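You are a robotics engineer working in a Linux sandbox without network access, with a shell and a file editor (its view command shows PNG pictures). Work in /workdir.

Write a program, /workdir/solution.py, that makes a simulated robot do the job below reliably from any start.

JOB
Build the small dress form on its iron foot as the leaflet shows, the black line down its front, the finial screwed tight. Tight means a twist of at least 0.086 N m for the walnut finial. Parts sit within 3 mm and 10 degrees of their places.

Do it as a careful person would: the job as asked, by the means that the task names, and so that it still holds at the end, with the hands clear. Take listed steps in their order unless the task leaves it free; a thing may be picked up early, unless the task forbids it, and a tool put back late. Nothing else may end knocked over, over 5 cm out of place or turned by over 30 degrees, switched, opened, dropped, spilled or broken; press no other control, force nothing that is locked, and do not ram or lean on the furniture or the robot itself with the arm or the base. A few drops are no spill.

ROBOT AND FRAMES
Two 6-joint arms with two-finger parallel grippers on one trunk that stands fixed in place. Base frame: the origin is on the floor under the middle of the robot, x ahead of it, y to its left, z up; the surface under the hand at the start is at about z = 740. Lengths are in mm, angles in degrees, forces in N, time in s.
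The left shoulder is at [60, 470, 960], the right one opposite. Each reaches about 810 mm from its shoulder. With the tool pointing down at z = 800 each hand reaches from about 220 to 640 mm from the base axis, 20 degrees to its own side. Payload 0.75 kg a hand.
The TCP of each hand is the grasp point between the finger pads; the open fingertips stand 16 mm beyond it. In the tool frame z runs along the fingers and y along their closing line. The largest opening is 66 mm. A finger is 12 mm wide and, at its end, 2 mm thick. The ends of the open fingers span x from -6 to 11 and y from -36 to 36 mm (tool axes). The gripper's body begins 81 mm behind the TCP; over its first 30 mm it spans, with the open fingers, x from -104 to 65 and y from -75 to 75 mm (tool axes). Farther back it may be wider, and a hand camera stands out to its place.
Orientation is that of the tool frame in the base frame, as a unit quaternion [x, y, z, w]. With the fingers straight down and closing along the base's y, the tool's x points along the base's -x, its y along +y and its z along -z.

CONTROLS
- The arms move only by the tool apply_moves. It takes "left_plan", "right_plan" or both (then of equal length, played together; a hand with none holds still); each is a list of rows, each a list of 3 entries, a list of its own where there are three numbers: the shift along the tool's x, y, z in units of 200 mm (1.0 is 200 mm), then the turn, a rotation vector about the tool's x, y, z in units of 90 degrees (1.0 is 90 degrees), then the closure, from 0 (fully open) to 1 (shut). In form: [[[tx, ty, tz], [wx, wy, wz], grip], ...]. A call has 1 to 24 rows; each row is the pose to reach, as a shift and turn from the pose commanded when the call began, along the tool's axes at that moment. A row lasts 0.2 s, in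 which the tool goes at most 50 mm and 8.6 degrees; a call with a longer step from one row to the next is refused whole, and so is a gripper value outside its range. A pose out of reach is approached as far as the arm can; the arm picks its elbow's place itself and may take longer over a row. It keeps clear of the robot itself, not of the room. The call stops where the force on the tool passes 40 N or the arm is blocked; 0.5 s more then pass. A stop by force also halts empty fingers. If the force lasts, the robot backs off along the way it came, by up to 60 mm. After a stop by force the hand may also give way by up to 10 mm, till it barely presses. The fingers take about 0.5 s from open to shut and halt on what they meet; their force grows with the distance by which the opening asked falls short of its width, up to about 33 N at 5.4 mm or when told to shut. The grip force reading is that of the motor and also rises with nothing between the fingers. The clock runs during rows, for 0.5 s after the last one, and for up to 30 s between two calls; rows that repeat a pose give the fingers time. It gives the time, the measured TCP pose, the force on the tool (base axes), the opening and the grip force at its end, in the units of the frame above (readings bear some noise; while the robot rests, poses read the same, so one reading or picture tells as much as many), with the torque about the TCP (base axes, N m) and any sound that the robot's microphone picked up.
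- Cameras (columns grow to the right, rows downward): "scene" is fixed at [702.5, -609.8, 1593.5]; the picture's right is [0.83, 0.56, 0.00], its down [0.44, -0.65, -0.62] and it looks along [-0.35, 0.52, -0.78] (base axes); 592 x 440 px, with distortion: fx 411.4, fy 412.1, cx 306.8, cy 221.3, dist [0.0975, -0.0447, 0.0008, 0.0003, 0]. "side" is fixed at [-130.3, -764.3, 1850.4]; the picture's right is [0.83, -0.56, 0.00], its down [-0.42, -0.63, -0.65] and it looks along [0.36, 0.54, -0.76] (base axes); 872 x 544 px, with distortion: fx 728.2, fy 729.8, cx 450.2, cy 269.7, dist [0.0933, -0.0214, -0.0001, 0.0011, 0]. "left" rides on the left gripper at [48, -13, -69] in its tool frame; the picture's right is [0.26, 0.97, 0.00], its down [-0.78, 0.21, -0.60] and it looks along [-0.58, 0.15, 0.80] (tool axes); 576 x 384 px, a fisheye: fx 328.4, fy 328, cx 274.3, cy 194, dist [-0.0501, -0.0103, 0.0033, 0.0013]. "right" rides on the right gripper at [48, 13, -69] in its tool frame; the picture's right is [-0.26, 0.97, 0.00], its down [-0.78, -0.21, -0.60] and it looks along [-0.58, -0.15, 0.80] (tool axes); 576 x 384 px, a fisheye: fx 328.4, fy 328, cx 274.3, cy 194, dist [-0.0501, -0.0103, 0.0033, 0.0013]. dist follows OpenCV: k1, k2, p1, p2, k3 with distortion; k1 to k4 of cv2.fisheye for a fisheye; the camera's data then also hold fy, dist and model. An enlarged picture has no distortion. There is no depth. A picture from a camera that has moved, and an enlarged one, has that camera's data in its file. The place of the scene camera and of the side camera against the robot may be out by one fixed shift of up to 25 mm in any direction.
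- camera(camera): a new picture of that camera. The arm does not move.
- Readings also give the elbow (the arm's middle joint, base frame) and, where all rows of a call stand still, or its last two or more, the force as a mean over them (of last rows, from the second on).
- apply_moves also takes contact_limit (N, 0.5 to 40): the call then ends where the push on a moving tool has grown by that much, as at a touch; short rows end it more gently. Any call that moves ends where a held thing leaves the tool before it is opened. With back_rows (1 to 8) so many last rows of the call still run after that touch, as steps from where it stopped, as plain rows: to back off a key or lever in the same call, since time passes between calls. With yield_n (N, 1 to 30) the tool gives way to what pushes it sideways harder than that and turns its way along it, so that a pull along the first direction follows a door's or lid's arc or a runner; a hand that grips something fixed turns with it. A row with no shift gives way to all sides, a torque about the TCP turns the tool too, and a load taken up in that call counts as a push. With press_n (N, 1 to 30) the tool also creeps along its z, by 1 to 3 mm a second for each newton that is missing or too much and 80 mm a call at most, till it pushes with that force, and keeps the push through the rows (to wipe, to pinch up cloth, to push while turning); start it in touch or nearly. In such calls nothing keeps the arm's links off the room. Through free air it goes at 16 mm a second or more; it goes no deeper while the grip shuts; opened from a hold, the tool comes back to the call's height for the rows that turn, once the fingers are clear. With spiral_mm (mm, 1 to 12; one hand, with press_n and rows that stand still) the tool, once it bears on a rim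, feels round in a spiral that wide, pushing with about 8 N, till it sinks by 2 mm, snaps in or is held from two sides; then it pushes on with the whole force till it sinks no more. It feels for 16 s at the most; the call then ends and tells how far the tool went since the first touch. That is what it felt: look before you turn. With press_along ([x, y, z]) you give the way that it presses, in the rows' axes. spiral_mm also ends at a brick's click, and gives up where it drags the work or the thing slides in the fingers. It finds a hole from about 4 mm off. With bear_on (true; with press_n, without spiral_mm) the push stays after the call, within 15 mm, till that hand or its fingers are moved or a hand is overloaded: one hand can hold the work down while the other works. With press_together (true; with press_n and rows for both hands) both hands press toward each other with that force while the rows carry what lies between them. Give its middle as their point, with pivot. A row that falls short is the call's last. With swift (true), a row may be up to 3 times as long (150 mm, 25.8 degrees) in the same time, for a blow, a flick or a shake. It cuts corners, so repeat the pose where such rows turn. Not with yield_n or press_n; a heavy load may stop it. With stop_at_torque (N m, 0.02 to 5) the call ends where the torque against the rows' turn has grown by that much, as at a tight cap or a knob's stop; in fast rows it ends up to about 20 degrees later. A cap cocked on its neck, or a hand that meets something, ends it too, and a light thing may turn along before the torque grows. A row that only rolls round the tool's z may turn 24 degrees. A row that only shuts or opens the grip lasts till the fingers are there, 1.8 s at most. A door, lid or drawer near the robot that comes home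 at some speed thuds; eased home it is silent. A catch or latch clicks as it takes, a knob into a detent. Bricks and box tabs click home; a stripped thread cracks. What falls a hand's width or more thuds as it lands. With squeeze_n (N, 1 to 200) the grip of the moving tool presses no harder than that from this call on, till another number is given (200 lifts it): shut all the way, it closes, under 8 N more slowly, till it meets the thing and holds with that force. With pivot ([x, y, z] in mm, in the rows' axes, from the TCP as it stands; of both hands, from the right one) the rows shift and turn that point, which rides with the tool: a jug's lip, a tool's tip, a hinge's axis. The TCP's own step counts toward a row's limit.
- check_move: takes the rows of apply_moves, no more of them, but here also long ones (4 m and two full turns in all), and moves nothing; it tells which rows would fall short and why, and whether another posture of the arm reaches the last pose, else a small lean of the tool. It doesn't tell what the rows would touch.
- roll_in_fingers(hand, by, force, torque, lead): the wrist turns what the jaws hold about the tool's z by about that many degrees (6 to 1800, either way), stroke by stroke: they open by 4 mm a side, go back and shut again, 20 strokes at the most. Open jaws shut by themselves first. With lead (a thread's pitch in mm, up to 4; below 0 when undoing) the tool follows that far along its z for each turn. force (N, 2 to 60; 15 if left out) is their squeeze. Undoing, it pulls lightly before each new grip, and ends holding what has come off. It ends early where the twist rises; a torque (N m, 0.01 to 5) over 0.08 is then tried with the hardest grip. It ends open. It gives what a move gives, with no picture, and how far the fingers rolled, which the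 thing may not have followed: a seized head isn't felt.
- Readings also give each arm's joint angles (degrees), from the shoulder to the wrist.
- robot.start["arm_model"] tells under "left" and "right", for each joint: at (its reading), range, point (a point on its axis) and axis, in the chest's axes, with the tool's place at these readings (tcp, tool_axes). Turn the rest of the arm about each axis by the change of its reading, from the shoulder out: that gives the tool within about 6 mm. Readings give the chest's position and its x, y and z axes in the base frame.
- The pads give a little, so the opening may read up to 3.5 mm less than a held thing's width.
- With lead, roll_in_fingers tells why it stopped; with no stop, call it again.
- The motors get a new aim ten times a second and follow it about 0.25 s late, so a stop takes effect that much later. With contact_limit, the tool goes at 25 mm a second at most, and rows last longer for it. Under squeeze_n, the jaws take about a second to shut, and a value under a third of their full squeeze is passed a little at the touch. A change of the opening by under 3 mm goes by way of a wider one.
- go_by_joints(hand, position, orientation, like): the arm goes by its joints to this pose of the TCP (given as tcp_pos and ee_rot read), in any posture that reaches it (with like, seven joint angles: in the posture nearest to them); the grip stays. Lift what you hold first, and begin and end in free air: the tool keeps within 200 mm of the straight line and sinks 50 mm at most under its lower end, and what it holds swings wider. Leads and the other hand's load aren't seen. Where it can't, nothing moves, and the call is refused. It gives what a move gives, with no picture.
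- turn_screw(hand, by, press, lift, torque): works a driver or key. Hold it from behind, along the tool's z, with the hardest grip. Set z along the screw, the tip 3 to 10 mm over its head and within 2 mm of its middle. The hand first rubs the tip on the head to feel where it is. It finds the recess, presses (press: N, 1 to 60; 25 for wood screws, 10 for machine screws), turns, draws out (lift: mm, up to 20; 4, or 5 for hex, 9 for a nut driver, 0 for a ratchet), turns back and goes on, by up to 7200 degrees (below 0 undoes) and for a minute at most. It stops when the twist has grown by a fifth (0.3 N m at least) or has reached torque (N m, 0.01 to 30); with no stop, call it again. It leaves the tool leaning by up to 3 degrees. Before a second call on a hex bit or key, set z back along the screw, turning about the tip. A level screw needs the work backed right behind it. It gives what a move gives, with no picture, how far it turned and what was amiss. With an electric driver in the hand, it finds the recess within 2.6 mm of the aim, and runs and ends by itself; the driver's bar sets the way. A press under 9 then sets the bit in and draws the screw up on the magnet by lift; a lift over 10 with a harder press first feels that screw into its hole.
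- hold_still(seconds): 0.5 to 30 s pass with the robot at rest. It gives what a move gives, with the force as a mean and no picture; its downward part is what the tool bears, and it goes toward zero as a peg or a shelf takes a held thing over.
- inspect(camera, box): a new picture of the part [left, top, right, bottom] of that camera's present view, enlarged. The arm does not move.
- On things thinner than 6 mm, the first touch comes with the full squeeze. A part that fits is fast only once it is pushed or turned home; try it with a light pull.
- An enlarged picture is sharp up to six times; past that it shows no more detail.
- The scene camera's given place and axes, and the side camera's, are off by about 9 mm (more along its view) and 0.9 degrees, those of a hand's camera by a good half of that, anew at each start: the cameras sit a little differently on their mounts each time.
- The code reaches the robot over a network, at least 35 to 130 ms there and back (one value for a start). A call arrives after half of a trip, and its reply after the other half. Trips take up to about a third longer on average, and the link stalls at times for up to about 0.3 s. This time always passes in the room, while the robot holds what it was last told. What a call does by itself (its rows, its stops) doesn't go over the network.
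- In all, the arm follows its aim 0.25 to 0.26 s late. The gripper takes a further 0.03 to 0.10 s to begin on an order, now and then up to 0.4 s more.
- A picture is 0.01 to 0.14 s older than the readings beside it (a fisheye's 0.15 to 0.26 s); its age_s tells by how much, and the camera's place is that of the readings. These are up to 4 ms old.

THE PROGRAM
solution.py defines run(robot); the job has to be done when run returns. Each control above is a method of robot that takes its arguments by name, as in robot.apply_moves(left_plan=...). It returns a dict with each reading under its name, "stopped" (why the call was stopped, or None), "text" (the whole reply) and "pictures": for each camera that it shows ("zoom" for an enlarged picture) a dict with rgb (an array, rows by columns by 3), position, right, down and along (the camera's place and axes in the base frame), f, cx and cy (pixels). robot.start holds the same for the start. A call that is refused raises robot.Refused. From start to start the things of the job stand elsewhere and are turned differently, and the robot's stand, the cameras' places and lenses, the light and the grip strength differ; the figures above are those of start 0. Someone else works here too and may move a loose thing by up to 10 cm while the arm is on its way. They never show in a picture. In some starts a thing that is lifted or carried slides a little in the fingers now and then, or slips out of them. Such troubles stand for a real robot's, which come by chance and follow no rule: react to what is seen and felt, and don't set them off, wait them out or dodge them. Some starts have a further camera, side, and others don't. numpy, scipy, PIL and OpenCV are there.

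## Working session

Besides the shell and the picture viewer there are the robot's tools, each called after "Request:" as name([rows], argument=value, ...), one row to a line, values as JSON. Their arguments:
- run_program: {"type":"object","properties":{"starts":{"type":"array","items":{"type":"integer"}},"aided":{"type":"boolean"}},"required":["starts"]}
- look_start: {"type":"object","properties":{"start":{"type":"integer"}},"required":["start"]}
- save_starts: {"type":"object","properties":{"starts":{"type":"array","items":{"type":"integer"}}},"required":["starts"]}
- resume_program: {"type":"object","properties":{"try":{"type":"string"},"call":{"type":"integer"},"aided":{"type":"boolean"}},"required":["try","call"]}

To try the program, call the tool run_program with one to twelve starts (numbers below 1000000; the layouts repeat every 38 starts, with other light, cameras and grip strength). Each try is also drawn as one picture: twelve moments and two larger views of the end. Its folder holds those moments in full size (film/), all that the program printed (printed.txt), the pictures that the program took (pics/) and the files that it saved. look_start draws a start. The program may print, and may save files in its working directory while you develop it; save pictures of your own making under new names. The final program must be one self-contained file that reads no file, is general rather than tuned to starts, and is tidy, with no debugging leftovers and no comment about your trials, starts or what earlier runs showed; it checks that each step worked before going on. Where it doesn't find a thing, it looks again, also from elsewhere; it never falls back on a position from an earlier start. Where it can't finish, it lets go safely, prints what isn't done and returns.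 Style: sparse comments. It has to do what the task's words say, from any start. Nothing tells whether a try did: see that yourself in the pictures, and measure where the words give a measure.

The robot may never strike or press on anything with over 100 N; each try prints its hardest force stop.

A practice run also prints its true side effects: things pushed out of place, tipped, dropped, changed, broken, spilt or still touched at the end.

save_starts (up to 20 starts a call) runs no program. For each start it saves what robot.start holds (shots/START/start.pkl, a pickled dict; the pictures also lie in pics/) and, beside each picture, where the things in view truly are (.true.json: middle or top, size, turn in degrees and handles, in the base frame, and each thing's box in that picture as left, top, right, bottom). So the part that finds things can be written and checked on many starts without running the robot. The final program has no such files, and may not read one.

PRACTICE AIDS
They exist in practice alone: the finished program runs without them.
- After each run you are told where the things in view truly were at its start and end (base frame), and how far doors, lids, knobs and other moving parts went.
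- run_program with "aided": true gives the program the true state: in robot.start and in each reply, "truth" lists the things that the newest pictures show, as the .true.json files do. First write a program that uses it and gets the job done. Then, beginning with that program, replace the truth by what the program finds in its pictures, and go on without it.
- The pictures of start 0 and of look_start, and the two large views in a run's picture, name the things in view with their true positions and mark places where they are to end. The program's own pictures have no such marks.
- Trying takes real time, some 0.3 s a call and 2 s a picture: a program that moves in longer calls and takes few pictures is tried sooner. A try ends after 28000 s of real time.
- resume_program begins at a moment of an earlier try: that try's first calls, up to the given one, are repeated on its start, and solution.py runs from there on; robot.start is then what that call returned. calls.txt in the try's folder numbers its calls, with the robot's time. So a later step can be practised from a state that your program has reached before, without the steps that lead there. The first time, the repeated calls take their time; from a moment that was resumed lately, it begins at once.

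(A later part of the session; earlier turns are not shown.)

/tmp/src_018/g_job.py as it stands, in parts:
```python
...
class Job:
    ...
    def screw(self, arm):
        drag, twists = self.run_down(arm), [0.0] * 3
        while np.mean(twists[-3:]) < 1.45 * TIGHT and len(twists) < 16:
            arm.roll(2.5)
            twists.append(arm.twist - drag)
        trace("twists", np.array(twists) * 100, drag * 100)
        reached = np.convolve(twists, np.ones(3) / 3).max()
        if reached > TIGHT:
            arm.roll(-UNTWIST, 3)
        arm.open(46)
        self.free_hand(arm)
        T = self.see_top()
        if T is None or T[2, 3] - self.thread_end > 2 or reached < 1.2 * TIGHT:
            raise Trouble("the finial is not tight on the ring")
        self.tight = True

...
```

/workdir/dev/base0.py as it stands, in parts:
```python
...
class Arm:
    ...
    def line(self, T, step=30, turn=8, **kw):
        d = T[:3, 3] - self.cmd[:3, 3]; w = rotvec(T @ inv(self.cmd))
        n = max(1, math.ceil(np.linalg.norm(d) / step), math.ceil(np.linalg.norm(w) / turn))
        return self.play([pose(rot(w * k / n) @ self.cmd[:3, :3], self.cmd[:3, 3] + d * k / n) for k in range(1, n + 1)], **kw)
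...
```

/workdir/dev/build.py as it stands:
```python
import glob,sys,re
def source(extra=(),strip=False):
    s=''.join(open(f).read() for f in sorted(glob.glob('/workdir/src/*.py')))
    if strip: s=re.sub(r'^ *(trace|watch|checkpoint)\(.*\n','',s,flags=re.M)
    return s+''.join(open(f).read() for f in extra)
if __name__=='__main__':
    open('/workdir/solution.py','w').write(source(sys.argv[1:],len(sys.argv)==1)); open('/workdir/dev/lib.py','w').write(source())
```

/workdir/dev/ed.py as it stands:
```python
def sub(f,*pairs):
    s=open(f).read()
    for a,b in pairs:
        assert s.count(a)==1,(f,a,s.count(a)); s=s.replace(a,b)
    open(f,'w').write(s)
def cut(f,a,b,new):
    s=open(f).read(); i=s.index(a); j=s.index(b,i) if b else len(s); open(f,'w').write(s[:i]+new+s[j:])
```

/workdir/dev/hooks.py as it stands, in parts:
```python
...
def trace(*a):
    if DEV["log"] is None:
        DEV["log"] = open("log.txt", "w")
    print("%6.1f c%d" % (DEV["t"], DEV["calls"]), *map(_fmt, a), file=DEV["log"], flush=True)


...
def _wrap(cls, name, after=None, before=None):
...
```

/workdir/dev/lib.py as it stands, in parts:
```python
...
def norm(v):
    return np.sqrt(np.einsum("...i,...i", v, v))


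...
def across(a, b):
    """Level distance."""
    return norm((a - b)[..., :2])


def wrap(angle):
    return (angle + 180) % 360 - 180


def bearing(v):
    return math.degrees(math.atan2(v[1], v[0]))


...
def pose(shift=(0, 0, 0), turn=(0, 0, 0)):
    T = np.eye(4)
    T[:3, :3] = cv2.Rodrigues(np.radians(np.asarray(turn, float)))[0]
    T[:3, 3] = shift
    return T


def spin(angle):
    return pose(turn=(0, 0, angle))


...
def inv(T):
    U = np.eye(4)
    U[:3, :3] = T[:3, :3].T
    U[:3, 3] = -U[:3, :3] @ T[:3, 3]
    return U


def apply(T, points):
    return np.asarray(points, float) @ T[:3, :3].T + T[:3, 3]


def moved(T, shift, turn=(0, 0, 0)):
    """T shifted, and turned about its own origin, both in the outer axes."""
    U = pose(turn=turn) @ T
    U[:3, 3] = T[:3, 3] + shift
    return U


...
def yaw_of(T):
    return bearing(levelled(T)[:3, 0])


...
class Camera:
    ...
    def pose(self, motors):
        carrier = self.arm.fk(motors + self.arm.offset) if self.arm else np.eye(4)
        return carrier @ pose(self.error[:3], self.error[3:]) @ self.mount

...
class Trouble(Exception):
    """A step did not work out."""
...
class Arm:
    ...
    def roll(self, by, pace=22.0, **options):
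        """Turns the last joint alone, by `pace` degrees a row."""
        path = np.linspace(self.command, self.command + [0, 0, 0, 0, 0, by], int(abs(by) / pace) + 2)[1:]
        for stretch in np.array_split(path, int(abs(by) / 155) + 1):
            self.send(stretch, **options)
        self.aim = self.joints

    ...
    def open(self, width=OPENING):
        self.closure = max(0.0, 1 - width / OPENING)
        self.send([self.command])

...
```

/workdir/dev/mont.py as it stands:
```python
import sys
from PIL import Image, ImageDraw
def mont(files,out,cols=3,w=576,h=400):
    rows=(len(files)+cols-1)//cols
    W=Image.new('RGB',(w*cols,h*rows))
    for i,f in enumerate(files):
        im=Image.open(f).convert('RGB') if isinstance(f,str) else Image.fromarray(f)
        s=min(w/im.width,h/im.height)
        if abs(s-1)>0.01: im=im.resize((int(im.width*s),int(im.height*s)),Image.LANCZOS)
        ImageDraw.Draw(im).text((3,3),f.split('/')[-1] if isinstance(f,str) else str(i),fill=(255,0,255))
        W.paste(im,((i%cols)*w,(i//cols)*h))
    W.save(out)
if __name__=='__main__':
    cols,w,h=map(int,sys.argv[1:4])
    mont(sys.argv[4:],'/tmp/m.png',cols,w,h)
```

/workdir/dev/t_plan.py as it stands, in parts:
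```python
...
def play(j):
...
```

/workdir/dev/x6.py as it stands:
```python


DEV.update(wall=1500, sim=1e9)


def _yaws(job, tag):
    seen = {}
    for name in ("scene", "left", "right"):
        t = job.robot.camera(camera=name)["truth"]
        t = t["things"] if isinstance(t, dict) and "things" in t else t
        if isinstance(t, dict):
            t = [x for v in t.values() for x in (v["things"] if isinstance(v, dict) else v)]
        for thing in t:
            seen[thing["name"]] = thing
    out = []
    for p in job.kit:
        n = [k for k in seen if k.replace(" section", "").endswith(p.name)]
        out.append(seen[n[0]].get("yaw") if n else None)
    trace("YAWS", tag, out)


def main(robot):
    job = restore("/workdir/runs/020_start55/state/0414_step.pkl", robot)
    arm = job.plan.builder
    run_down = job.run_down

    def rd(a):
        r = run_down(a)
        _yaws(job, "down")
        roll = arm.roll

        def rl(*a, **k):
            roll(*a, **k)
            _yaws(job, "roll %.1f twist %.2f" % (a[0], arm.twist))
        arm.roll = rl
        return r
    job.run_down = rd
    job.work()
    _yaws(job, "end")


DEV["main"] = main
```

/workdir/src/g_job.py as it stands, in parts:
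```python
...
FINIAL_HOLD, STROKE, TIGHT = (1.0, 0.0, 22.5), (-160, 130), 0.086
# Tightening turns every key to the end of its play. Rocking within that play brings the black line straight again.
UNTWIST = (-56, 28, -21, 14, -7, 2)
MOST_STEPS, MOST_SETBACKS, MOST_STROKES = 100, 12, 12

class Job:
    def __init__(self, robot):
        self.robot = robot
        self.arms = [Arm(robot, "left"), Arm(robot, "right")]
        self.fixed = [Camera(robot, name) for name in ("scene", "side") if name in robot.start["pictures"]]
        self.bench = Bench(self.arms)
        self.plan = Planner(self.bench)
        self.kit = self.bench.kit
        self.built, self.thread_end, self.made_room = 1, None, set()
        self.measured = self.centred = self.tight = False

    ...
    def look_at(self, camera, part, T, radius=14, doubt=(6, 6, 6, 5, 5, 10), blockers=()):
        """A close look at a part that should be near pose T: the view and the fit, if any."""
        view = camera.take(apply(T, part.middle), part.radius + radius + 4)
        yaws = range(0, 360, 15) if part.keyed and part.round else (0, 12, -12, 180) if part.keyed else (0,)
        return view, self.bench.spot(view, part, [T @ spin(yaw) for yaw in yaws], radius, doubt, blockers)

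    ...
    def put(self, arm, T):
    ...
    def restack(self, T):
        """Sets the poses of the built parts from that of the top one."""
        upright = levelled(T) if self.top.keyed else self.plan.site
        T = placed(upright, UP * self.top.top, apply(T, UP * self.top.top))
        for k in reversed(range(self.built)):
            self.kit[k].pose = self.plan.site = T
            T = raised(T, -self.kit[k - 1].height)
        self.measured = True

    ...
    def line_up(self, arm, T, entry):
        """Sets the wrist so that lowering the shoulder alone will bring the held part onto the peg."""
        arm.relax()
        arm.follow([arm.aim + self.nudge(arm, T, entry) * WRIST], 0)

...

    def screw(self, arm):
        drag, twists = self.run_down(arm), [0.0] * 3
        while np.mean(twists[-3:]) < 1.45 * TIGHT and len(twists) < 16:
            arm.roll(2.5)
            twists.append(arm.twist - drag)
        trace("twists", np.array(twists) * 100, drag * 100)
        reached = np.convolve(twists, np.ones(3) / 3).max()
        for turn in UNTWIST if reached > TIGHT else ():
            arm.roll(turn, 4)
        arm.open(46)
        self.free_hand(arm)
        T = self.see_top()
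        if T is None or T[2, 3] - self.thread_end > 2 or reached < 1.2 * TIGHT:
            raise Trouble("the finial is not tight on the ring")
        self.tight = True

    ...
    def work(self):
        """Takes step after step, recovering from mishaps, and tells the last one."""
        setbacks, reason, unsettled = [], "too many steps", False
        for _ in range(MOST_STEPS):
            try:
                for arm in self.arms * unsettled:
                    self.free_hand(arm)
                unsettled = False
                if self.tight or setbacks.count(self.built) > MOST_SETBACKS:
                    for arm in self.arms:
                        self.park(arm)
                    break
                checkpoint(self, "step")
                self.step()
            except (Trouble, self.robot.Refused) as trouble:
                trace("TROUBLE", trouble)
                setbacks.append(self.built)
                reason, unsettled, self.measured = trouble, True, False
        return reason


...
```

Request:
resume_program(try="020_start55", call=414, aided=true)

```text
start 55: the program ran to its end; ended at 602 s after 0 calls; force stops 0; side effects: none; picture: runs/021_start55/film.png
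truly, at the start (base frame, mm): black iron foot middle [534.0, 5.0, 763.0], turned -39.0 degrees; walnut column middle [563.0, 138.0, 781.0], turned -103.0 degrees; walnut hem plate middle [564.0, 276.0, 760.0], turned 151.0 degrees; linen hem section middle [361.0, -369.0, 765.0], turned 87.0 degrees; linen hip section middle [433.0, 212.0, 765.0], turned -94.0 degrees; linen belly section middle [547.0, -152.0, 765.0], turned 78.0 degrees; linen waist section middle [311.0, 376.0, 765.0], turned 159.0 degrees; linen rib section middle [397.0, -141.0, 765.0], turned 55.0 degrees; linen bust section middle [429.0, 379.0, 765.0], turned -6.0 degrees; linen shoulder section middle [610.0, -288.0, 765.0], turned -156.0 degrees; linen neck middle [358.0, -277.0, 769.0], turned 109.0 degrees; silver neck ring middle [336.0, 101.0, 754.0], turned 80.0 degrees; walnut finial middle [349.0, 43.0, 761.0], turned -89.0 degrees; dress form work board middle [465.0, -4.0, 744.0], turned -89.0 degrees
truly, at the end (base frame, mm): black iron foot middle [422.0, 214.0, 763.0], turned -34.0 degrees; walnut column middle [422.0, 214.0, 801.0], turned -34.0 degrees; walnut hem plate middle [422.0, 216.0, 835.0], turned -34.0 degrees; linen hem section middle [422.0, 216.0, 853.0], turned -34.0 degrees; linen hip section middle [422.0, 216.0, 877.0], turned -34.0 degrees; linen belly section middle [422.0, 216.0, 901.0], turned -34.0 degrees; linen waist section middle [422.0, 214.0, 925.0], turned -34.0 degrees; linen rib section middle [420.0, 211.0, 949.0], turned -34.0 degrees; linen bust section middle [420.0, 210.0, 973.0], turned -34.0 degrees; linen shoulder section middle [422.0, 212.0, 997.0], turned -34.0 degrees; linen neck middle [423.0, 213.0, 1024.0], turned -34.0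 degrees; silver neck ring middle [423.0, 213.0, 1029.0], turned 111.0 degrees; walnut finial middle [349.0, 43.0, 761.0], turned -89.0 degrees; dress form work board middle [465.0, -4.0, 744.0], turned -89.0 degrees
```

```bash
cd /workdir && cat runs/021_start55/log.txt runs/021_start55/printed.txt
```

```text
   0.0 c0 Traceback (most recent call last):
  File "solution.py", line 2112, in run
    DEV.get("main", _run)(Spy(robot))
    ~~~~~~~~~~~~~~~~~~~~~^^^^^^^^^^^^
  File "solution.py", line 2156, in main
    job.work()
    ~~~~~~~~^^
  File "solution.py", line 1940, in work
    checkpoint(self, "step")
    ~~~~~~~~~~^^^^^^^^^^^^^^
  File "solution.py", line 2097, in checkpoint
    _Pickler(open("state/%04d_%s.pkl" % (DEV["calls"], tag), "wb")).dump(job)
    ~~~~~~~~~~~~~~~~~~~~~~~~~~~~~~~~~~~~~~~~~~~~~~~~~~~~~~~~~~~~~~~~~~~~^^^^^
AttributeError: Can't get local object 'main.<locals>.rd'

   0.0 c0 END cpu 1 wall 718
```

```bash
cd /workdir && cat >> dev/x6.py <<'E'


def checkpoint(job, tag):
    pass
E
python3 dev/build.py dev/hooks.py dev/x6.py
```

```text
(no output)
```

Request:
resume_program(try="020_start55", call=414, aided=true)

```text
start 55: the program ran to its end; ended at 768 s after 139 calls; force stops 0; side effects: none; picture: runs/022_start55/film.png
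truly, at the start (base frame, mm): black iron foot middle [534.0, 5.0, 763.0], turned -39.0 degrees; walnut column middle [563.0, 138.0, 781.0], turned -103.0 degrees; walnut hem plate middle [564.0, 276.0, 760.0], turned 151.0 degrees; linen hem section middle [361.0, -369.0, 765.0], turned 87.0 degrees; linen hip section middle [433.0, 212.0, 765.0], turned -94.0 degrees; linen belly section middle [547.0, -152.0, 765.0], turned 78.0 degrees; linen waist section middle [311.0, 376.0, 765.0], turned 159.0 degrees; linen rib section middle [397.0, -141.0, 765.0], turned 55.0 degrees; linen bust section middle [429.0, 379.0, 765.0], turned -6.0 degrees; linen shoulder section middle [610.0, -288.0, 765.0], turned -156.0 degrees; linen neck middle [358.0, -277.0, 769.0], turned 109.0 degrees; silver neck ring middle [336.0, 101.0, 754.0], turned 80.0 degrees; walnut finial middle [349.0, 43.0, 761.0], turned -89.0 degrees; dress form work board middle [465.0, -4.0, 744.0], turned -89.0 degrees
truly, at the end (base frame, mm): black iron foot middle [422.0, 214.0, 763.0], turned -34.0 degrees; walnut column middle [422.0, 215.0, 801.0], turned -33.0 degrees; walnut hem plate middle [422.0, 216.0, 835.0], turned -31.0 degrees; linen hem section middle [423.0, 217.0, 853.0], turned -30.0 degrees; linen hip section middle [423.0, 217.0, 877.0], turned -28.0 degrees; linen belly section middle [422.0, 216.0, 901.0], turned -27.0 degrees; linen waist section middle [421.0, 215.0, 925.0], turned -27.0 degrees; linen rib section middle [420.0, 213.0, 949.0], turned -27.0 degrees; linen bust section middle [420.0, 212.0, 973.0], turned -25.0 degrees; linen shoulder section middle [421.0, 215.0, 997.0], turned -25.0 degrees; linen neck middle [422.0, 217.0, 1024.0], turned -24.0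 degrees; silver neck ring middle [421.0, 217.0, 1029.0], turned 119.0 degrees; walnut finial middle [422.0, 217.0, 1047.0], turned -84.0 degrees
```

```bash
cd /workdir && grep -E "YAWS|twists|TROUBLE|STOP" runs/022_start55/log.txt | cut -c1-220
```

```text
 746.1 c91 STOPPED apply_moves stopped in row 8 (left hand): the torque grew by the amount asked; the commanded pose is now the measured one
 746.1 c94 YAWS down [-34.0, -40.0, -47.0, -50.0, -52.0, -55.0, -58.0, -61.0, -63.0, -66.0, -74.0, 70.0, -133.0]
 747.1 c98 YAWS roll 2.5 twist 0.24 [-34.0, -40.0, -47.0, -50.0, -53.0, -55.0, -58.0, -61.0, -64.0, -67.0, -75.0, 68.0, -135.0]
 748.0 c102 YAWS roll 2.5 twist 0.20 [-34.0, -40.0, -48.0, -50.0, -53.0, -55.0, -58.0, -61.0, -64.0, -67.0, -75.0, 68.0, -135.0]
 748.9 c106 YAWS roll 2.5 twist 0.12 [-34.0, -39.0, -46.0, -48.0, -50.0, -52.0, -54.0, -56.0, -58.0, -60.0, -65.0, 78.0, -125.0]
 748.9 c106 twists [ 0.  0.  0. 20. 16.  8.] 4.0
 752.6 c110 YAWS roll -56.0 twist -0.08 [-34.0, -31.0, -27.0, -25.0, -24.0, -22.0, -20.0, -18.0, -16.0, -14.0, -9.0, 134.0, -69.0]
 755.0 c114 YAWS roll 28.0 twist 0.02 [-34.0, -33.0, -30.0, -29.0, -27.0, -26.0, -27.0, -29.0, -30.0, -32.0, -37.0, 107.0, -96.0]
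 757.0 c118 YAWS roll -21.0 twist -0.07 [-34.0, -33.0, -30.0, -28.0, -27.0, -25.0, -25.0, -25.0, -23.0, -21.0, -17.0, 127.0, -76.0]
 758.5 c122 YAWS roll 14.0 twist 0.02 [-34.0, -33.0, -31.0, -30.0, -28.0, -27.0, -27.0, -26.0, -25.0, -25.0, -29.0, 114.0, -89.0]
 759.6 c126 YAWS roll -7.0 twist -0.02 [-34.0, -33.0, -31.0, -30.0, -28.0, -27.0, -27.0, -27.0, -25.0, -25.0, -23.0, 120.0, -83.0]
 760.5 c130 YAWS roll 2.0 twist 0.03 [-34.0, -33.0, -31.0, -30.0, -28.0, -27.0, -27.0, -27.0, -25.0, -25.0, -24.0, 119.0, -84.0]
 767.8 c139 YAWS end [-34.0, -33.0, -31.0, -30.0, -28.0, -27.0, -27.0, -27.0, -25.0, -25.0, -24.0, 119.0, -84.0]
```

```bash
cd /workdir && ls runs/022_start55/v | tail -3; ls runs/022_start55/pics | tail -30 | head -12; python3 dev/mont.py 2 600 400 $(ls runs/022_start55/pics/*left.png | tail -8 | head -3) $(ls runs/022_start55/v/*.jpg | tail -1)
```

```text
011_finial.jpg
012_finial.jpg
013_finial.jpg
583_left.json
583_left.png
584_right.json
584_right.png
586_scene.json
586_scene.png
587_left.json
587_left.png
588_right.json
588_right.png
590_scene.json
590_scene.png
```

View /tmp/m.png

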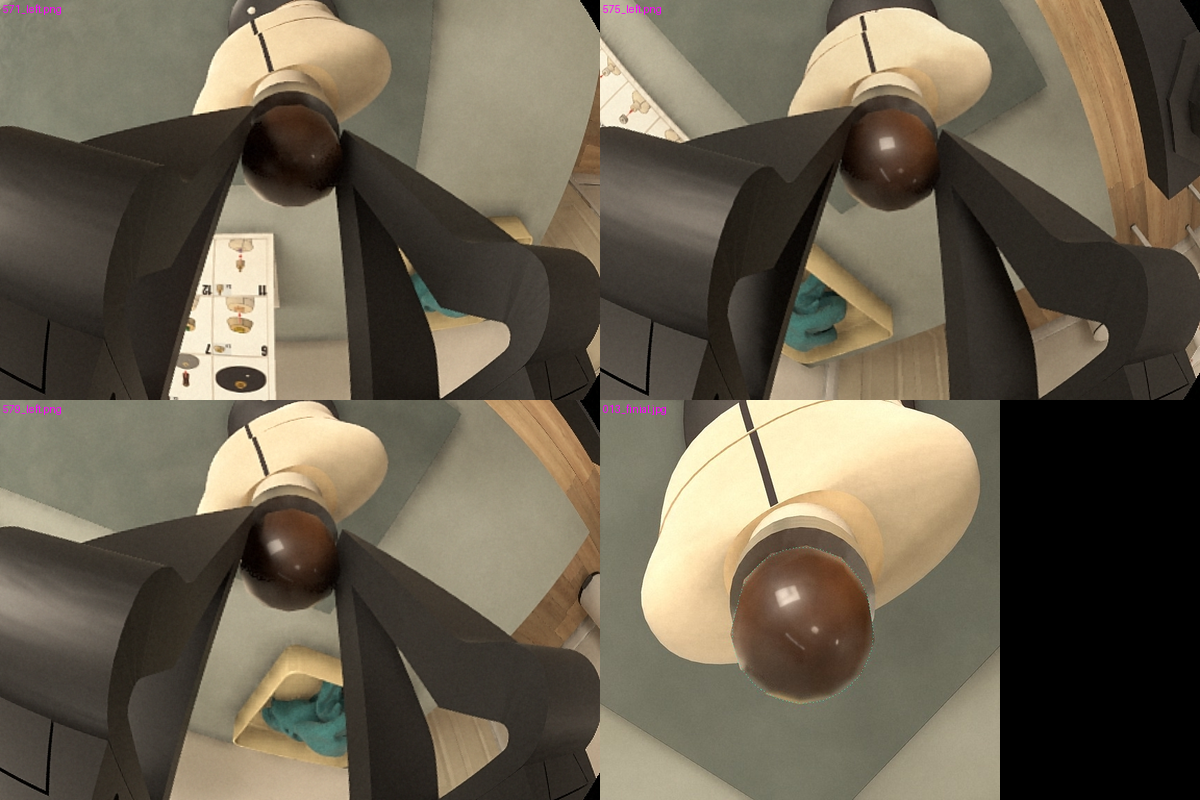

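```bash
cd /workdir && cat dev/ed.py && python3 - <<'E'
import sys; sys.path.insert(0,'dev')
from ed import *
f='g_job.py'
import inspect
print(inspect.getsource(sub))
E
cat dev/mock.sh; sed -n 1,200p dev/t_mock.py
```

```text
def sub(f,*pairs):
    s=open(f).read()
    for a,b in pairs:
        assert s.count(a)==1,(f,a,s.count(a)); s=s.replace(a,b)
    open(f,'w').write(s)
def cut(f,a,b,new):
    s=open(f).read(); i=s.index(a); j=s.index(b,i) if b else len(s); open(f,'w').write(s[:i]+new+s[j:])
def sub(f,*pairs):
    s=open(f).read()
    for a,b in pairs:
        assert s.count(a)==1,(f,a,s.count(a)); s=s.replace(a,b)
    open(f,'w').write(s)

#!/bin/bash
# usage: mock.sh first last [flags]
a=$1; b=$2; shift 2; m=$(( (a+b)/2 ))
timeout 550 python3 /workdir/dev/t_mock.py "$@" $(seq $a $m) > /tmp/a.txt 2>&1 &
timeout 550 python3 /workdir/dev/t_mock.py "$@" $(seq $((m+1)) $b) > /tmp/b.txt 2>&1; wait
cat /tmp/a.txt /tmp/b.txt | cut -c1-260
import sys; sys.path.insert(0,'/workdir/dev')
from t_plan import *
import traceback,types
V='-v' in sys.argv; SLIP=float(os.environ.get('SLIP',0)); SHUF='-r' in sys.argv
class Mock:
    Refused=KeyError
    def __init__(s,j,rng):
        s.j,s.rng,s.t=j,rng,0; s.T={p:p.pose for p in j.kit}; s.a={a.side:dict(arm=a,q=PARK.copy(),m=PARK.copy(),w=66.,held=None) for a in j.arms}; s.notes=[]; s.turned=0
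    def reply(s,stop=None):
        r={'stopped':stop,'text':'','time':s.t}
        for k,a in s.a.items():
            T=a['arm'].fk(a['m'])
            if a['held']: T=raised(T,max(0,s.floor(a['held'][0],T@a['held'][1])))
            v=np.radians(turn_of(T)); r[k+'_tcp_pos']=T[:3,3]; r[k+'_ee_rot']=[*(unit(v)*math.sin(norm(v)/2)),math.cos(norm(v)/2)]; r[k+'_width']=a['w']; r[k+'_wrist_torque']=[0,0,.03+np.clip((s.turned-2100)*.004,0,.2)]
        return r
    def floor(s,p,T):
        k=s.j.kit.index(p); lo=s.j.kit[k-1]
        if k and across(T[:3,3],s.T[lo][:3,3])<6: return s.T[lo][2,3]+lo.height-T[2,3]
        return (749 if s.j.bench.on_board(T[:3,3])>-16 else 740)-apply(T,p.corners)[:,2].min()
    def snap(s,p,T):
        lo=s.T[s.j.kit[s.j.kit.index(p)-1]]
        return moved(T,(lo-T)[:3,3]*[1,1,0]) if T[2,3]>760 and tilt_of(T)<5 else T
    def scatter(s,p,c,tumble):
        for n in range(2000):
            x=np.r_[c[:2]+s.rng.uniform(-1,1,2)*(70+n/5),749]
            if s.j.bench.on_board(x)>25 and all(across(x,T[:3,3])>p.radius+o.half.max()+5 for o,T in s.T.items() if o is not p): break
        A=p.attitudes(tumble) if tumble else p.attitudes()[:1]; s.T[p]=moved(spin(s.rng.uniform(0,360))@A[s.rng.integers(len(A))],x)
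    def apply_moves(s,**k):
        side=[x for x in k if x.endswith('_plan')][0][:-5]; rows=k[side+'_plan']; a=s.a[side]; T0=P=a['arm'].fk(a['q']); assert len(rows)<=24; stop=None
        for t,w,g in rows:
            T=T0@pose(np.array(t)*200,np.array(w)*90); d,r=gap(P,T); assert norm(d)<50 and (norm(r)<8.6 or norm(d)<.01 and norm(r)<24),(d,r); P=T
            q=a['arm'].ik(T); a['m']=a['m'].clip(q-PLAY,q+PLAY)
        while a['held'] and a['held'][0].name!='foot' and 0.1<s.floor(a['held'][0],a['arm'].fk(a['m'])@a['held'][1])<25: a['m']=a['m']-[0,.02,0,0,0,0]
        a['q']=a['arm'].ik(T); T=a['arm'].fk(a['m']); s.t+=.2*len(rows)+.7; want=66*(1-g)
        if a['held']:
            p,G=a['held']; s.turned+=(p.name=='finial' and a['arm'].load is None)*rows[-1][1][2]*90; U=T@G; U=placed(levelled(U),UP*25,apply(U,UP*25)*[1,1,0]+UP*774) if p.name=='foot' else U; U=s.T[p]=raised(U,max(0,s.floor(p,U)))
            if want>a['w']: a['held']=None; U=levelled(U) if tilt_of(U)<(74 if p.slab else 25) else moved(U,0,unit(np.cross(UP,U[:3,2]))*(90-tilt_of(U))*(tilt_of(U)<85)); s.T[p]=s.snap(p,raised(U,s.floor(p,U))); a['w']=want
            elif s.floor(p,U)<-20 and s.rng.random()<SLIP:
                a['held']=None; a['w']=0; stop='dropped'; s.scatter(p,U[:3,3],s.rng.random()<.6); s.notes.append('drop:%s/%d'%(p.name,tilt_of(s.T[p])))
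            elif s.floor(p,U)<-20 and s.rng.random()<SLIP: a['held']=p,pose(s.rng.normal(0,2,3)*[1,0,1],(0,s.rng.normal(0,6),0))@G
        else:
            if g==1 and a['w']>1:
                for p,U in s.T.items():
                    if p.distance(apply(inv(U)@T,[PAD+[0,0,5]]))[0]<3: a['held']=p,inv(T)@U; want=26
            a['w']=want
        return s.reply(stop)
    def go_by_joints(s,hand,position,orientation,like):
        *x,w=orientation; a=s.a[hand]; a['q']=a['arm'].ik(pose(position,unit(np.array(x))*2*math.degrees(math.atan2(norm(np.array(x)),w)))); a['m']=a['q']; return s.reply()
def setup(seed,rng):
    j=world(seed%20)
    if SHUF:
        loose=[p for p in j.kit[1:] if tilt_of(p.pose)<1]
        for grp in ([p for p in loose if p.round],[p for p in loose if not p.round]):
            for p,x in zip(grp,rng.permutation([p.pose[:3,3] for p in grp])): p.pose=pose(x,(0,0,rng.uniform(0,360)))
    m=Mock(j,rng); j.robot=m
    for a in j.arms: a.robot=m; a.reset(PARK); a.camera.take=lambda *a:None
    def look(camera,part,T,radius=14,*a,**k):
        U=m.T[part]
        if not part.keyed: U=U@spin(-yaw_of(inv(T)@U))
        m.T[part]=U
        for a in m.a.values():
            if a['held'] and a['held'][0] is part and not part.keyed and part.name!='finial': a['held']=part,inv(a['arm'].tool)@U
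        return None,(types.SimpleNamespace(pose=U,quality=.9,share=1,afloat=0) if norm(gap(T,U)[0])<radius+6 and norm(gap(T,U)[1])<40 else None)
    def hunt(parts,near=None):
        if near is not None: j.hover_view(near)
        for p in parts: p.pose=m.T[p]
    j.look_at,j.hunt,j.survey=look,hunt,lambda:None; j.bench.note=lambda v,p,f:setattr(p,'pose',f.pose)
    j.bench.spot=lambda v,p,*a,**k:types.SimpleNamespace(pose=m.T.get(p,m.T[j.kit[10]]),quality=.9,share=1,afloat=0); lib.Fit=lambda v,p,T,d:types.SimpleNamespace(pose=T,quality=.9)
    def trace(*a):
        if V: print('%.0f'%m.t,*a)
        if a[0]=='TROUBLE' and 'dropped' not in str(a[1]): m.notes.append(str(a[1])[:48])
    lib.trace=trace; lib.watch=lib.checkpoint=lib._looked=lambda *a:None
    return j,m
def trial(seed):
    rng=np.random.default_rng(seed); j,m=setup(seed,rng)
    if SLIP: p=j.kit[rng.integers(1,13)]; m.scatter(p,p.centre,False)
    try: j.work()
    except Exception: print(traceback.format_exc()[-700:])
    print(seed,'built',j.built,j.tight,'t %.0f'%m.t,'; '.join(dict.fromkeys(m.notes)),flush=True)
    if not j.tight: draw(j,m,seed)
def draw(j,m,seed):
    im=np.full((560,1000,3),255,np.uint8); y0=j.bench.board.pose[1,3]; px=lambda P:np.c_[500-(P[:,1]-y0),760-P[:,0]].astype(np.int32)
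    for p in (j.bench.board,j.bench.leaflet): cv2.polylines(im,[cv2.convexHull(px(apply(p.pose,p.corners)))],True,(0,150,0),2)
    for a in j.arms: cv2.circle(im,tuple(px(a.shoulder[None])[0].tolist()),580,(255,0,0) if a is j.plan.builder else (200,200,200),2)
    for k,p in enumerate(j.kit):
        c=(0,0,255) if k==j.built else (0,0,0); cv2.polylines(im,[cv2.convexHull(px(apply(m.T[p],p.corners)))],True,c,2)
        if k>=j.built: cv2.putText(im,p.name[:4],tuple(px(m.T[p][None,:3,3])[0].tolist()),0,.8,c,2)
    cv2.imwrite('/tmp/mock_%d.png'%seed,im)
if __name__=='__main__':
  for x in sys.argv[1:]:
    if x[0]!='-': trial(int(x))
```

```bash
cd /workdir && python3 - <<'E'
import sys; sys.path.insert(0,'dev')
from ed import *
f='src/g_job.py'
sub(f,('''# Tightening turns every key to the end of its play. Rocking within that play brings the black line straight again.
UNTWIST = (-56, 28, -21, 14, -7, 2)
''','''KEY_PLAY, ROCKING = 30, (-16, 28, -21, 14, -7, 2)
'''),
('''        for turn in UNTWIST if reached > TIGHT else ():
            arm.roll(turn, 4)
''','''        if reached > TIGHT:
            self.straighten(arm, drag)
'''),
('''    def screw(self, arm):
''','''    def askew(self, arm, expected):
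        """How far the shoulders stand turned from where they were put."""
        shoulder = self.kit[-4]
        T = shoulder.pose @ spin(expected)
        _, fit = self.look_at(arm.camera, shoulder, T, 8, (3, 3, 1, 1, 1, 10))
        more = wrap(2 * yaw_of(inv(T) @ fit.pose)) / 2 if fit else 0
        trace("askew", expected + more)
        return expected + more * (abs(more) < 16)

    def straighten(self, arm, drag):
        """Tightening turns every key to the end of its play. Rocking within that play straightens the black line."""
        for expected in (-KEY_PLAY, 0, 0):
            askew = self.askew(arm, expected)
            if abs(askew) < 3.5:
                return
            for turn in (1.2 * askew + ROCKING[0], *ROCKING[1:]):
                arm.roll(turn, 4)
                if arm.twist < -drag - TIGHT:
                    raise Trouble("the finial may have come loose")

    def screw(self, arm):
'''),
('''                trace("TROUBLE", trouble)
''','''                trace("TROUBLE", trouble)
                print(f"Setback: {trouble}.")
'''))
E
python3 dev/build.py dev/hooks.py dev/x6.py
```

```text
(no output)
```

Request:
resume_program(try="020_start55", call=414, aided=true)

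```text
start 55: the program ran to its end; ended at 772 s after 144 calls; force stops 0; side effects: none; picture: runs/023_start55/film.png
truly, at the start (base frame, mm): black iron foot middle [534.0, 5.0, 763.0], turned -39.0 degrees; walnut column middle [563.0, 138.0, 781.0], turned -103.0 degrees; walnut hem plate middle [564.0, 276.0, 760.0], turned 151.0 degrees; linen hem section middle [361.0, -369.0, 765.0], turned 87.0 degrees; linen hip section middle [433.0, 212.0, 765.0], turned -94.0 degrees; linen belly section middle [547.0, -152.0, 765.0], turned 78.0 degrees; linen waist section middle [311.0, 376.0, 765.0], turned 159.0 degrees; linen rib section middle [397.0, -141.0, 765.0], turned 55.0 degrees; linen bust section middle [429.0, 379.0, 765.0], turned -6.0 degrees; linen shoulder section middle [610.0, -288.0, 765.0], turned -156.0 degrees; linen neck middle [358.0, -277.0, 769.0], turned 109.0 degrees; silver neck ring middle [336.0, 101.0, 754.0], turned 80.0 degrees; walnut finial middle [349.0, 43.0, 761.0], turned -89.0 degrees; dress form work board middle [465.0, -4.0, 744.0], turned -89.0 degrees
truly, at the end (base frame, mm): black iron foot middle [422.0, 214.0, 763.0], turned -34.0 degrees; walnut column middle [422.0, 215.0, 801.0], turned -36.0 degrees; walnut hem plate middle [422.0, 216.0, 835.0], turned -35.0 degrees; linen hem section middle [422.0, 216.0, 853.0], turned -37.0 degrees; linen hip section middle [422.0, 217.0, 877.0], turned -38.0 degrees; linen belly section middle [421.0, 216.0, 901.0], turned -37.0 degrees; linen waist section middle [420.0, 215.0, 925.0], turned -37.0 degrees; linen rib section middle [418.0, 213.0, 949.0], turned -37.0 degrees; linen bust section middle [418.0, 212.0, 973.0], turned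 -36.0 degrees; linen shoulder section middle [419.0, 215.0, 997.0], turned -37.0 degrees; linen neck middle [420.0, 217.0, 1024.0], turned -36.0 degrees; silver neck ring middle [421.0, 217.0, 1029.0], turned 103.0 degrees; walnut finial middle [420.0, 217.0, 1047.0], turned -102.0 degrees
```

```bash
cd /workdir && grep -E "YAWS|twists|TROUBLE|STOP|askew|shoulder|Error" runs/023_start55/log.txt | cut -c1-220; python3 dev/mont.py 3 400 400 runs/023_start55/v/*shoulder.jpg
```

```text
 749.9 c94 STOPPED apply_moves stopped in row 8 (left hand): the torque grew by the amount asked; the commanded pose is now the measured one
 749.9 c97 YAWS down [-34.0, -40.0, -47.0, -50.0, -52.0, -55.0, -58.0, -61.0, -63.0, -66.0, -74.0, 65.0, -136.0]
 750.8 c101 YAWS roll 2.5 twist 0.24 [-34.0, -40.0, -48.0, -50.0, -53.0, -55.0, -58.0, -61.0, -64.0, -67.0, -75.0, 64.0, -138.0]
 751.8 c105 YAWS roll 2.5 twist 0.20 [-34.0, -40.0, -48.0, -50.0, -53.0, -56.0, -59.0, -62.0, -64.0, -67.0, -76.0, 63.0, -140.0]
 752.7 c109 YAWS roll 2.5 twist 0.22 [-34.0, -40.0, -48.0, -51.0, -53.0, -56.0, -59.0, -62.0, -65.0, -68.0, -77.0, 62.0, -142.0]
 752.7 c109 twists [ 0.   0.   0.  19.5 15.5 17.5] 4.5
 752.7 c110 look 13 left shoulder q0.63 s0.41 [-2.3  3.8 -0.3] [-0.1 -0.2 -4. ]
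 752.7 c110 askew -34.0
 756.6 c114 YAWS roll -56.8 twist -0.05 [-34.0, -35.0, -31.0, -33.0, -34.0, -33.0, -31.0, -29.0, -27.0, -25.0, -21.0, 119.0, -86.0]
 758.9 c118 YAWS roll 28.0 twist 0.03 [-34.0, -36.0, -36.0, -37.0, -39.0, -38.0, -39.0, -40.0, -42.0, -44.0, -48.0, 91.0, -114.0]
 761.0 c122 YAWS roll -21.0 twist -0.06 [-34.0, -36.0, -35.0, -37.0, -38.0, -37.0, -37.0, -36.0, -35.0, -33.0, -28.0, 112.0, -93.0]
 762.5 c126 YAWS roll 14.0 twist 0.04 [-34.0, -36.0, -35.0, -37.0, -38.0, -37.0, -37.0, -37.0, -36.0, -37.0, -41.0, 98.0, -107.0]
 763.8 c130 YAWS roll -7.0 twist -0.03 [-34.0, -36.0, -35.0, -37.0, -38.0, -37.0, -37.0, -37.0, -36.0, -37.0, -35.0, 104.0, -100.0]
 765.0 c134 YAWS roll 2.0 twist 0.01 [-34.0, -36.0, -35.0, -37.0, -38.0, -37.0, -37.0, -37.0, -36.0, -37.0, -36.0, 103.0, -102.0]
 765.0 c135 look 14 left shoulder q0.61 s0.30 [-3.1  4.2 -0.1] [-0.5 -0.3 -3.3]
 765.0 c135 askew -3.3
 772.2 c144 YAWS end [-34.0, -36.0, -35.0, -37.0, -38.0, -37.0, -37.0, -37.0, -36.0, -37.0, -36.0, 103.0, -102.0]
```

View /tmp/m.png

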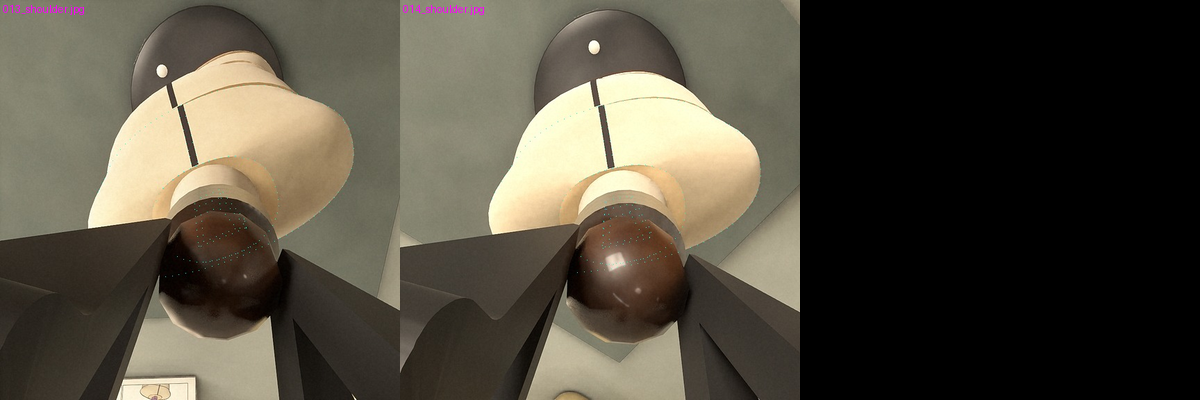

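```bash
cd /workdir && cat > dev/drift.py <<'E'
import sys,glob,pickle; sys.path.insert(0,'/workdir/dev')
import lib, numpy as np
np.set_printoptions(precision=1,suppress=True,linewidth=250)
def load(p):
    u=pickle.Unpickler(open(p,'rb')); u.persistent_load=lambda n:None if n=='robot' else getattr(lib,n); return u.load()
for run in sys.argv[1:]:
  for d in sorted(glob.glob('/workdir/runs/%s_start*'%run)):
    pos={}
    for f in sorted(glob.glob(d+'/state/*.pkl')):
        try: j=load(f)
        except Exception as e: continue
        if j.measured: pos[j.built]=(j.kit[0].pose[:2,3],lib.yaw_of(j.kit[0].pose)); sh=j.plan.builder.shoulder
    if 1 not in pos: continue
    R=lib.spin(-lib.bearing(np.r_[pos[1][0],0]-sh))[:2,:2]
    print(d[14:].ljust(12),' '.join('%4.1f,%4.1f'%tuple(R@(pos[k][0]-pos[1][0])) for k in sorted(pos)[1:]),'| xy',pos[max(pos)][0]-pos[1][0],'yaw %.1f'%lib.wrap(pos[max(pos)][1]-pos[1][1]))
E
python3 dev/drift.py 020 019
```

```text
020_start15  -0.0,-0.2  0.5,-0.3  0.7,-0.4  1.0,-0.9  1.4,-0.6  1.9,-0.7  1.8,-0.7  2.1,-1.2  2.0,-1.5  2.4,-1.7  3.1,-2.0 | xy [ 1.1 -3.5] yaw 1.2
020_start16   0.7, 0.1  0.4,-0.2  0.9,-0.5  1.6,-0.4  2.1,-0.5  2.0,-0.7  2.4,-0.9  2.4,-1.8  1.6,-1.5  1.5,-2.0  1.8,-2.5 | xy [ 2.8 -1.3] yaw -0.2
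020_start38   0.0, 0.1  0.5,-0.1  0.7, 0.3  1.3,-0.2  0.7,-0.6  2.0, 0.0  2.3, 0.7  3.1, 0.9  3.3, 0.4  3.4, 0.4  2.0, 0.7 | xy [1.2 1.7] yaw 0.4
020_start39   0.7, 0.1  0.6, 0.3  0.1,-0.1  0.0,-0.1 -0.2,-0.1 -0.5, 0.0  0.0,-0.1  0.4,-0.6  0.9,-1.1  1.3,-0.8  0.7,-1.5 | xy [ 1.5 -0.8] yaw 0.6
020_start4    0.1,-0.0  1.2,-0.2  1.1, 0.2  1.2, 0.1  0.8, 0.0  0.9,-0.4  1.3,-0.6  1.1,-0.9  1.5,-0.8  2.4,-1.5  2.0,-0.7 | xy [ 1.3 -1.6] yaw 1.0
020_start44  -0.1,-0.1  0.6,-0.7 -0.9,-1.3 -1.6,-1.8 -1.8,-2.3 -1.5,-2.1 -1.2,-2.7 -0.7,-2.6 -0.5,-2.5 -0.3,-2.6 -2.2,-2.7 | xy [-0.5 -3.4] yaw 0.9
020_start46  -0.4, 0.4 -0.9, 0.0 -0.6, 0.3 -1.4, 0.6 -1.8, 0.7 -1.7, 0.7 -1.4, 0.8 -0.7, 0.6 -0.9, 1.1 -0.4, 1.3 -1.5, 1.6 | xy [-2.2  0.2] yaw 1.1
020_start48  -0.6, 0.3 -1.0, 0.2 -0.0, 0.8  0.4, 0.9  0.3, 1.4 -0.4, 2.0  0.1, 2.0  0.7, 2.8  0.9, 2.9  1.0, 2.6  1.0, 2.7 | xy [0.9 2.7] yaw -1.0
020_start49   0.3, 0.2  0.5, 0.4  0.7, 0.1  0.3,-0.4  0.3,-0.6  1.0,-0.4  1.7,-0.3  1.9,-0.6  2.3,-0.7  2.2,-0.6  1.3,-0.6 | xy [1.5 0.1] yaw -0.3
020_start51  -0.3,-0.9  0.3,-0.6  0.2,-1.1  0.3,-1.1  0.6,-1.0  0.9,-1.2  0.6,-1.0  1.4,-0.3  1.5,-0.5  1.9,-0.8  2.2,-1.2 | xy [2.5 0.1] yaw 1.0
020_start52   0.1,-0.0 -0.5, 0.4 -1.1, 0.3 -0.2,-0.1 -1.3, 0.2 -1.6, 0.2 -1.2,-0.4 -1.4,-0.4 -1.8,-0.6 -0.6,-0.6  0.8,-1.9 | xy [-0.4 -2. ] yaw 0.1
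020_start55   0.0,-0.1  0.6,-0.3 -0.9,-0.5 -1.2,-0.3 -0.9,-0.0 -0.4,-0.4 -0.2,-0.7  0.6,-0.8  1.1,-0.7  1.4,-1.3  1.0,-1.4 | xy [ 0.  -1.7] yaw -0.6
```

```bash
cd /workdir && python3 - <<'E'
import sys; sys.path.insert(0,'dev')
from ed import *
f='src/g_job.py'
cut(f,'    def askew(self','    def screw(self','''    def see_shoulders(self, arm, expected):
        """How far the shoulders stand off the foot's axis, and how far turned against it."""
        shoulder = self.kit[-4]
        T = shoulder.pose @ spin(expected)
        _, fit = self.look_at(arm.camera, shoulder, T, 8, (3, 3, 1, 1, 1, 10))
        if not fit or abs(more := wrap(2 * yaw_of(inv(T) @ fit.pose)) / 2) > 16:
            return np.zeros(3), expected
        return (apply(fit.pose, shoulder.middle) - self.axis) * [1, 1, 0], expected + more

    def straighten(self, arm, drag):
        """Tightening turns every key to the end of its play. Rocking within that play straightens the black line."""
        for expected in (-KEY_PLAY, 0, 0):
            shift, turn = self.see_shoulders(arm, expected)
            trace("askew", shift, turn)
            if norm(shift) < 1.3 and abs(turn) < 3.5:
                return
            arm.roll(1.2 * turn, 4)
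            self.line_up(arm, moved(arm.load_pose, -shift), 0)
            for rock in ROCKING:
                arm.roll(rock, 4)
                if arm.twist < -drag - TIGHT:
                    raise Trouble("the finial may have come loose")

''')
sub(f,('''        self.built, self.thread_end, self.made_room = 1, None, set()
''','''        self.built, self.made_room = 1, set()
        self.axis = self.thread_end = None
'''),
('''        for k in reversed(range(self.built)):
''','''        if self.built == 1 or across(self.axis, T[:3, 3]) > 6:
            self.axis = T[:3, 3]
        for k in reversed(range(self.built)):
'''))
E
cat > dev/x7.py <<'E'


def _truth(job, tag):
    seen = {}
    for name in ("scene", job.plan.builder.side):
        t = job.robot.camera(camera=name).get("truth", [])
        t = t["things"] if isinstance(t, dict) and "things" in t else t
        if isinstance(t, dict):
            t = [x for v in t.values() for x in (v["things"] if isinstance(v, dict) else v)]
        for thing in t:
            seen[thing["name"]] = thing
    out = {}
    for p in job.kit:
        n = [k for k in seen if k.replace(" section", "").endswith(p.name)]
        if n:
            out[p.name] = seen[n[0]]["centre"][:2] + [seen[n[0]].get("yaw")]
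    trace("TRUTH", tag, dict(out, axis=job.axis[:2].round(1).tolist(), top=job.kit[0].pose[:2, 3].round(1).tolist()))


_wrap(Job, "screw", lambda s, r, arm: _truth(s, "end"), lambda s, arm: _truth(s, "before"))
_wrap(Job, "straighten", None, lambda s, arm, drag: _truth(s, "wound"))
E
python3 dev/build.py dev/hooks.py dev/x7.py; dev/mock.sh 0 3
```

```text
0 built 13 True t 648 
1 built 13 True t 683 
2 built 13 True t 732 
3 built 13 True t 713 
```

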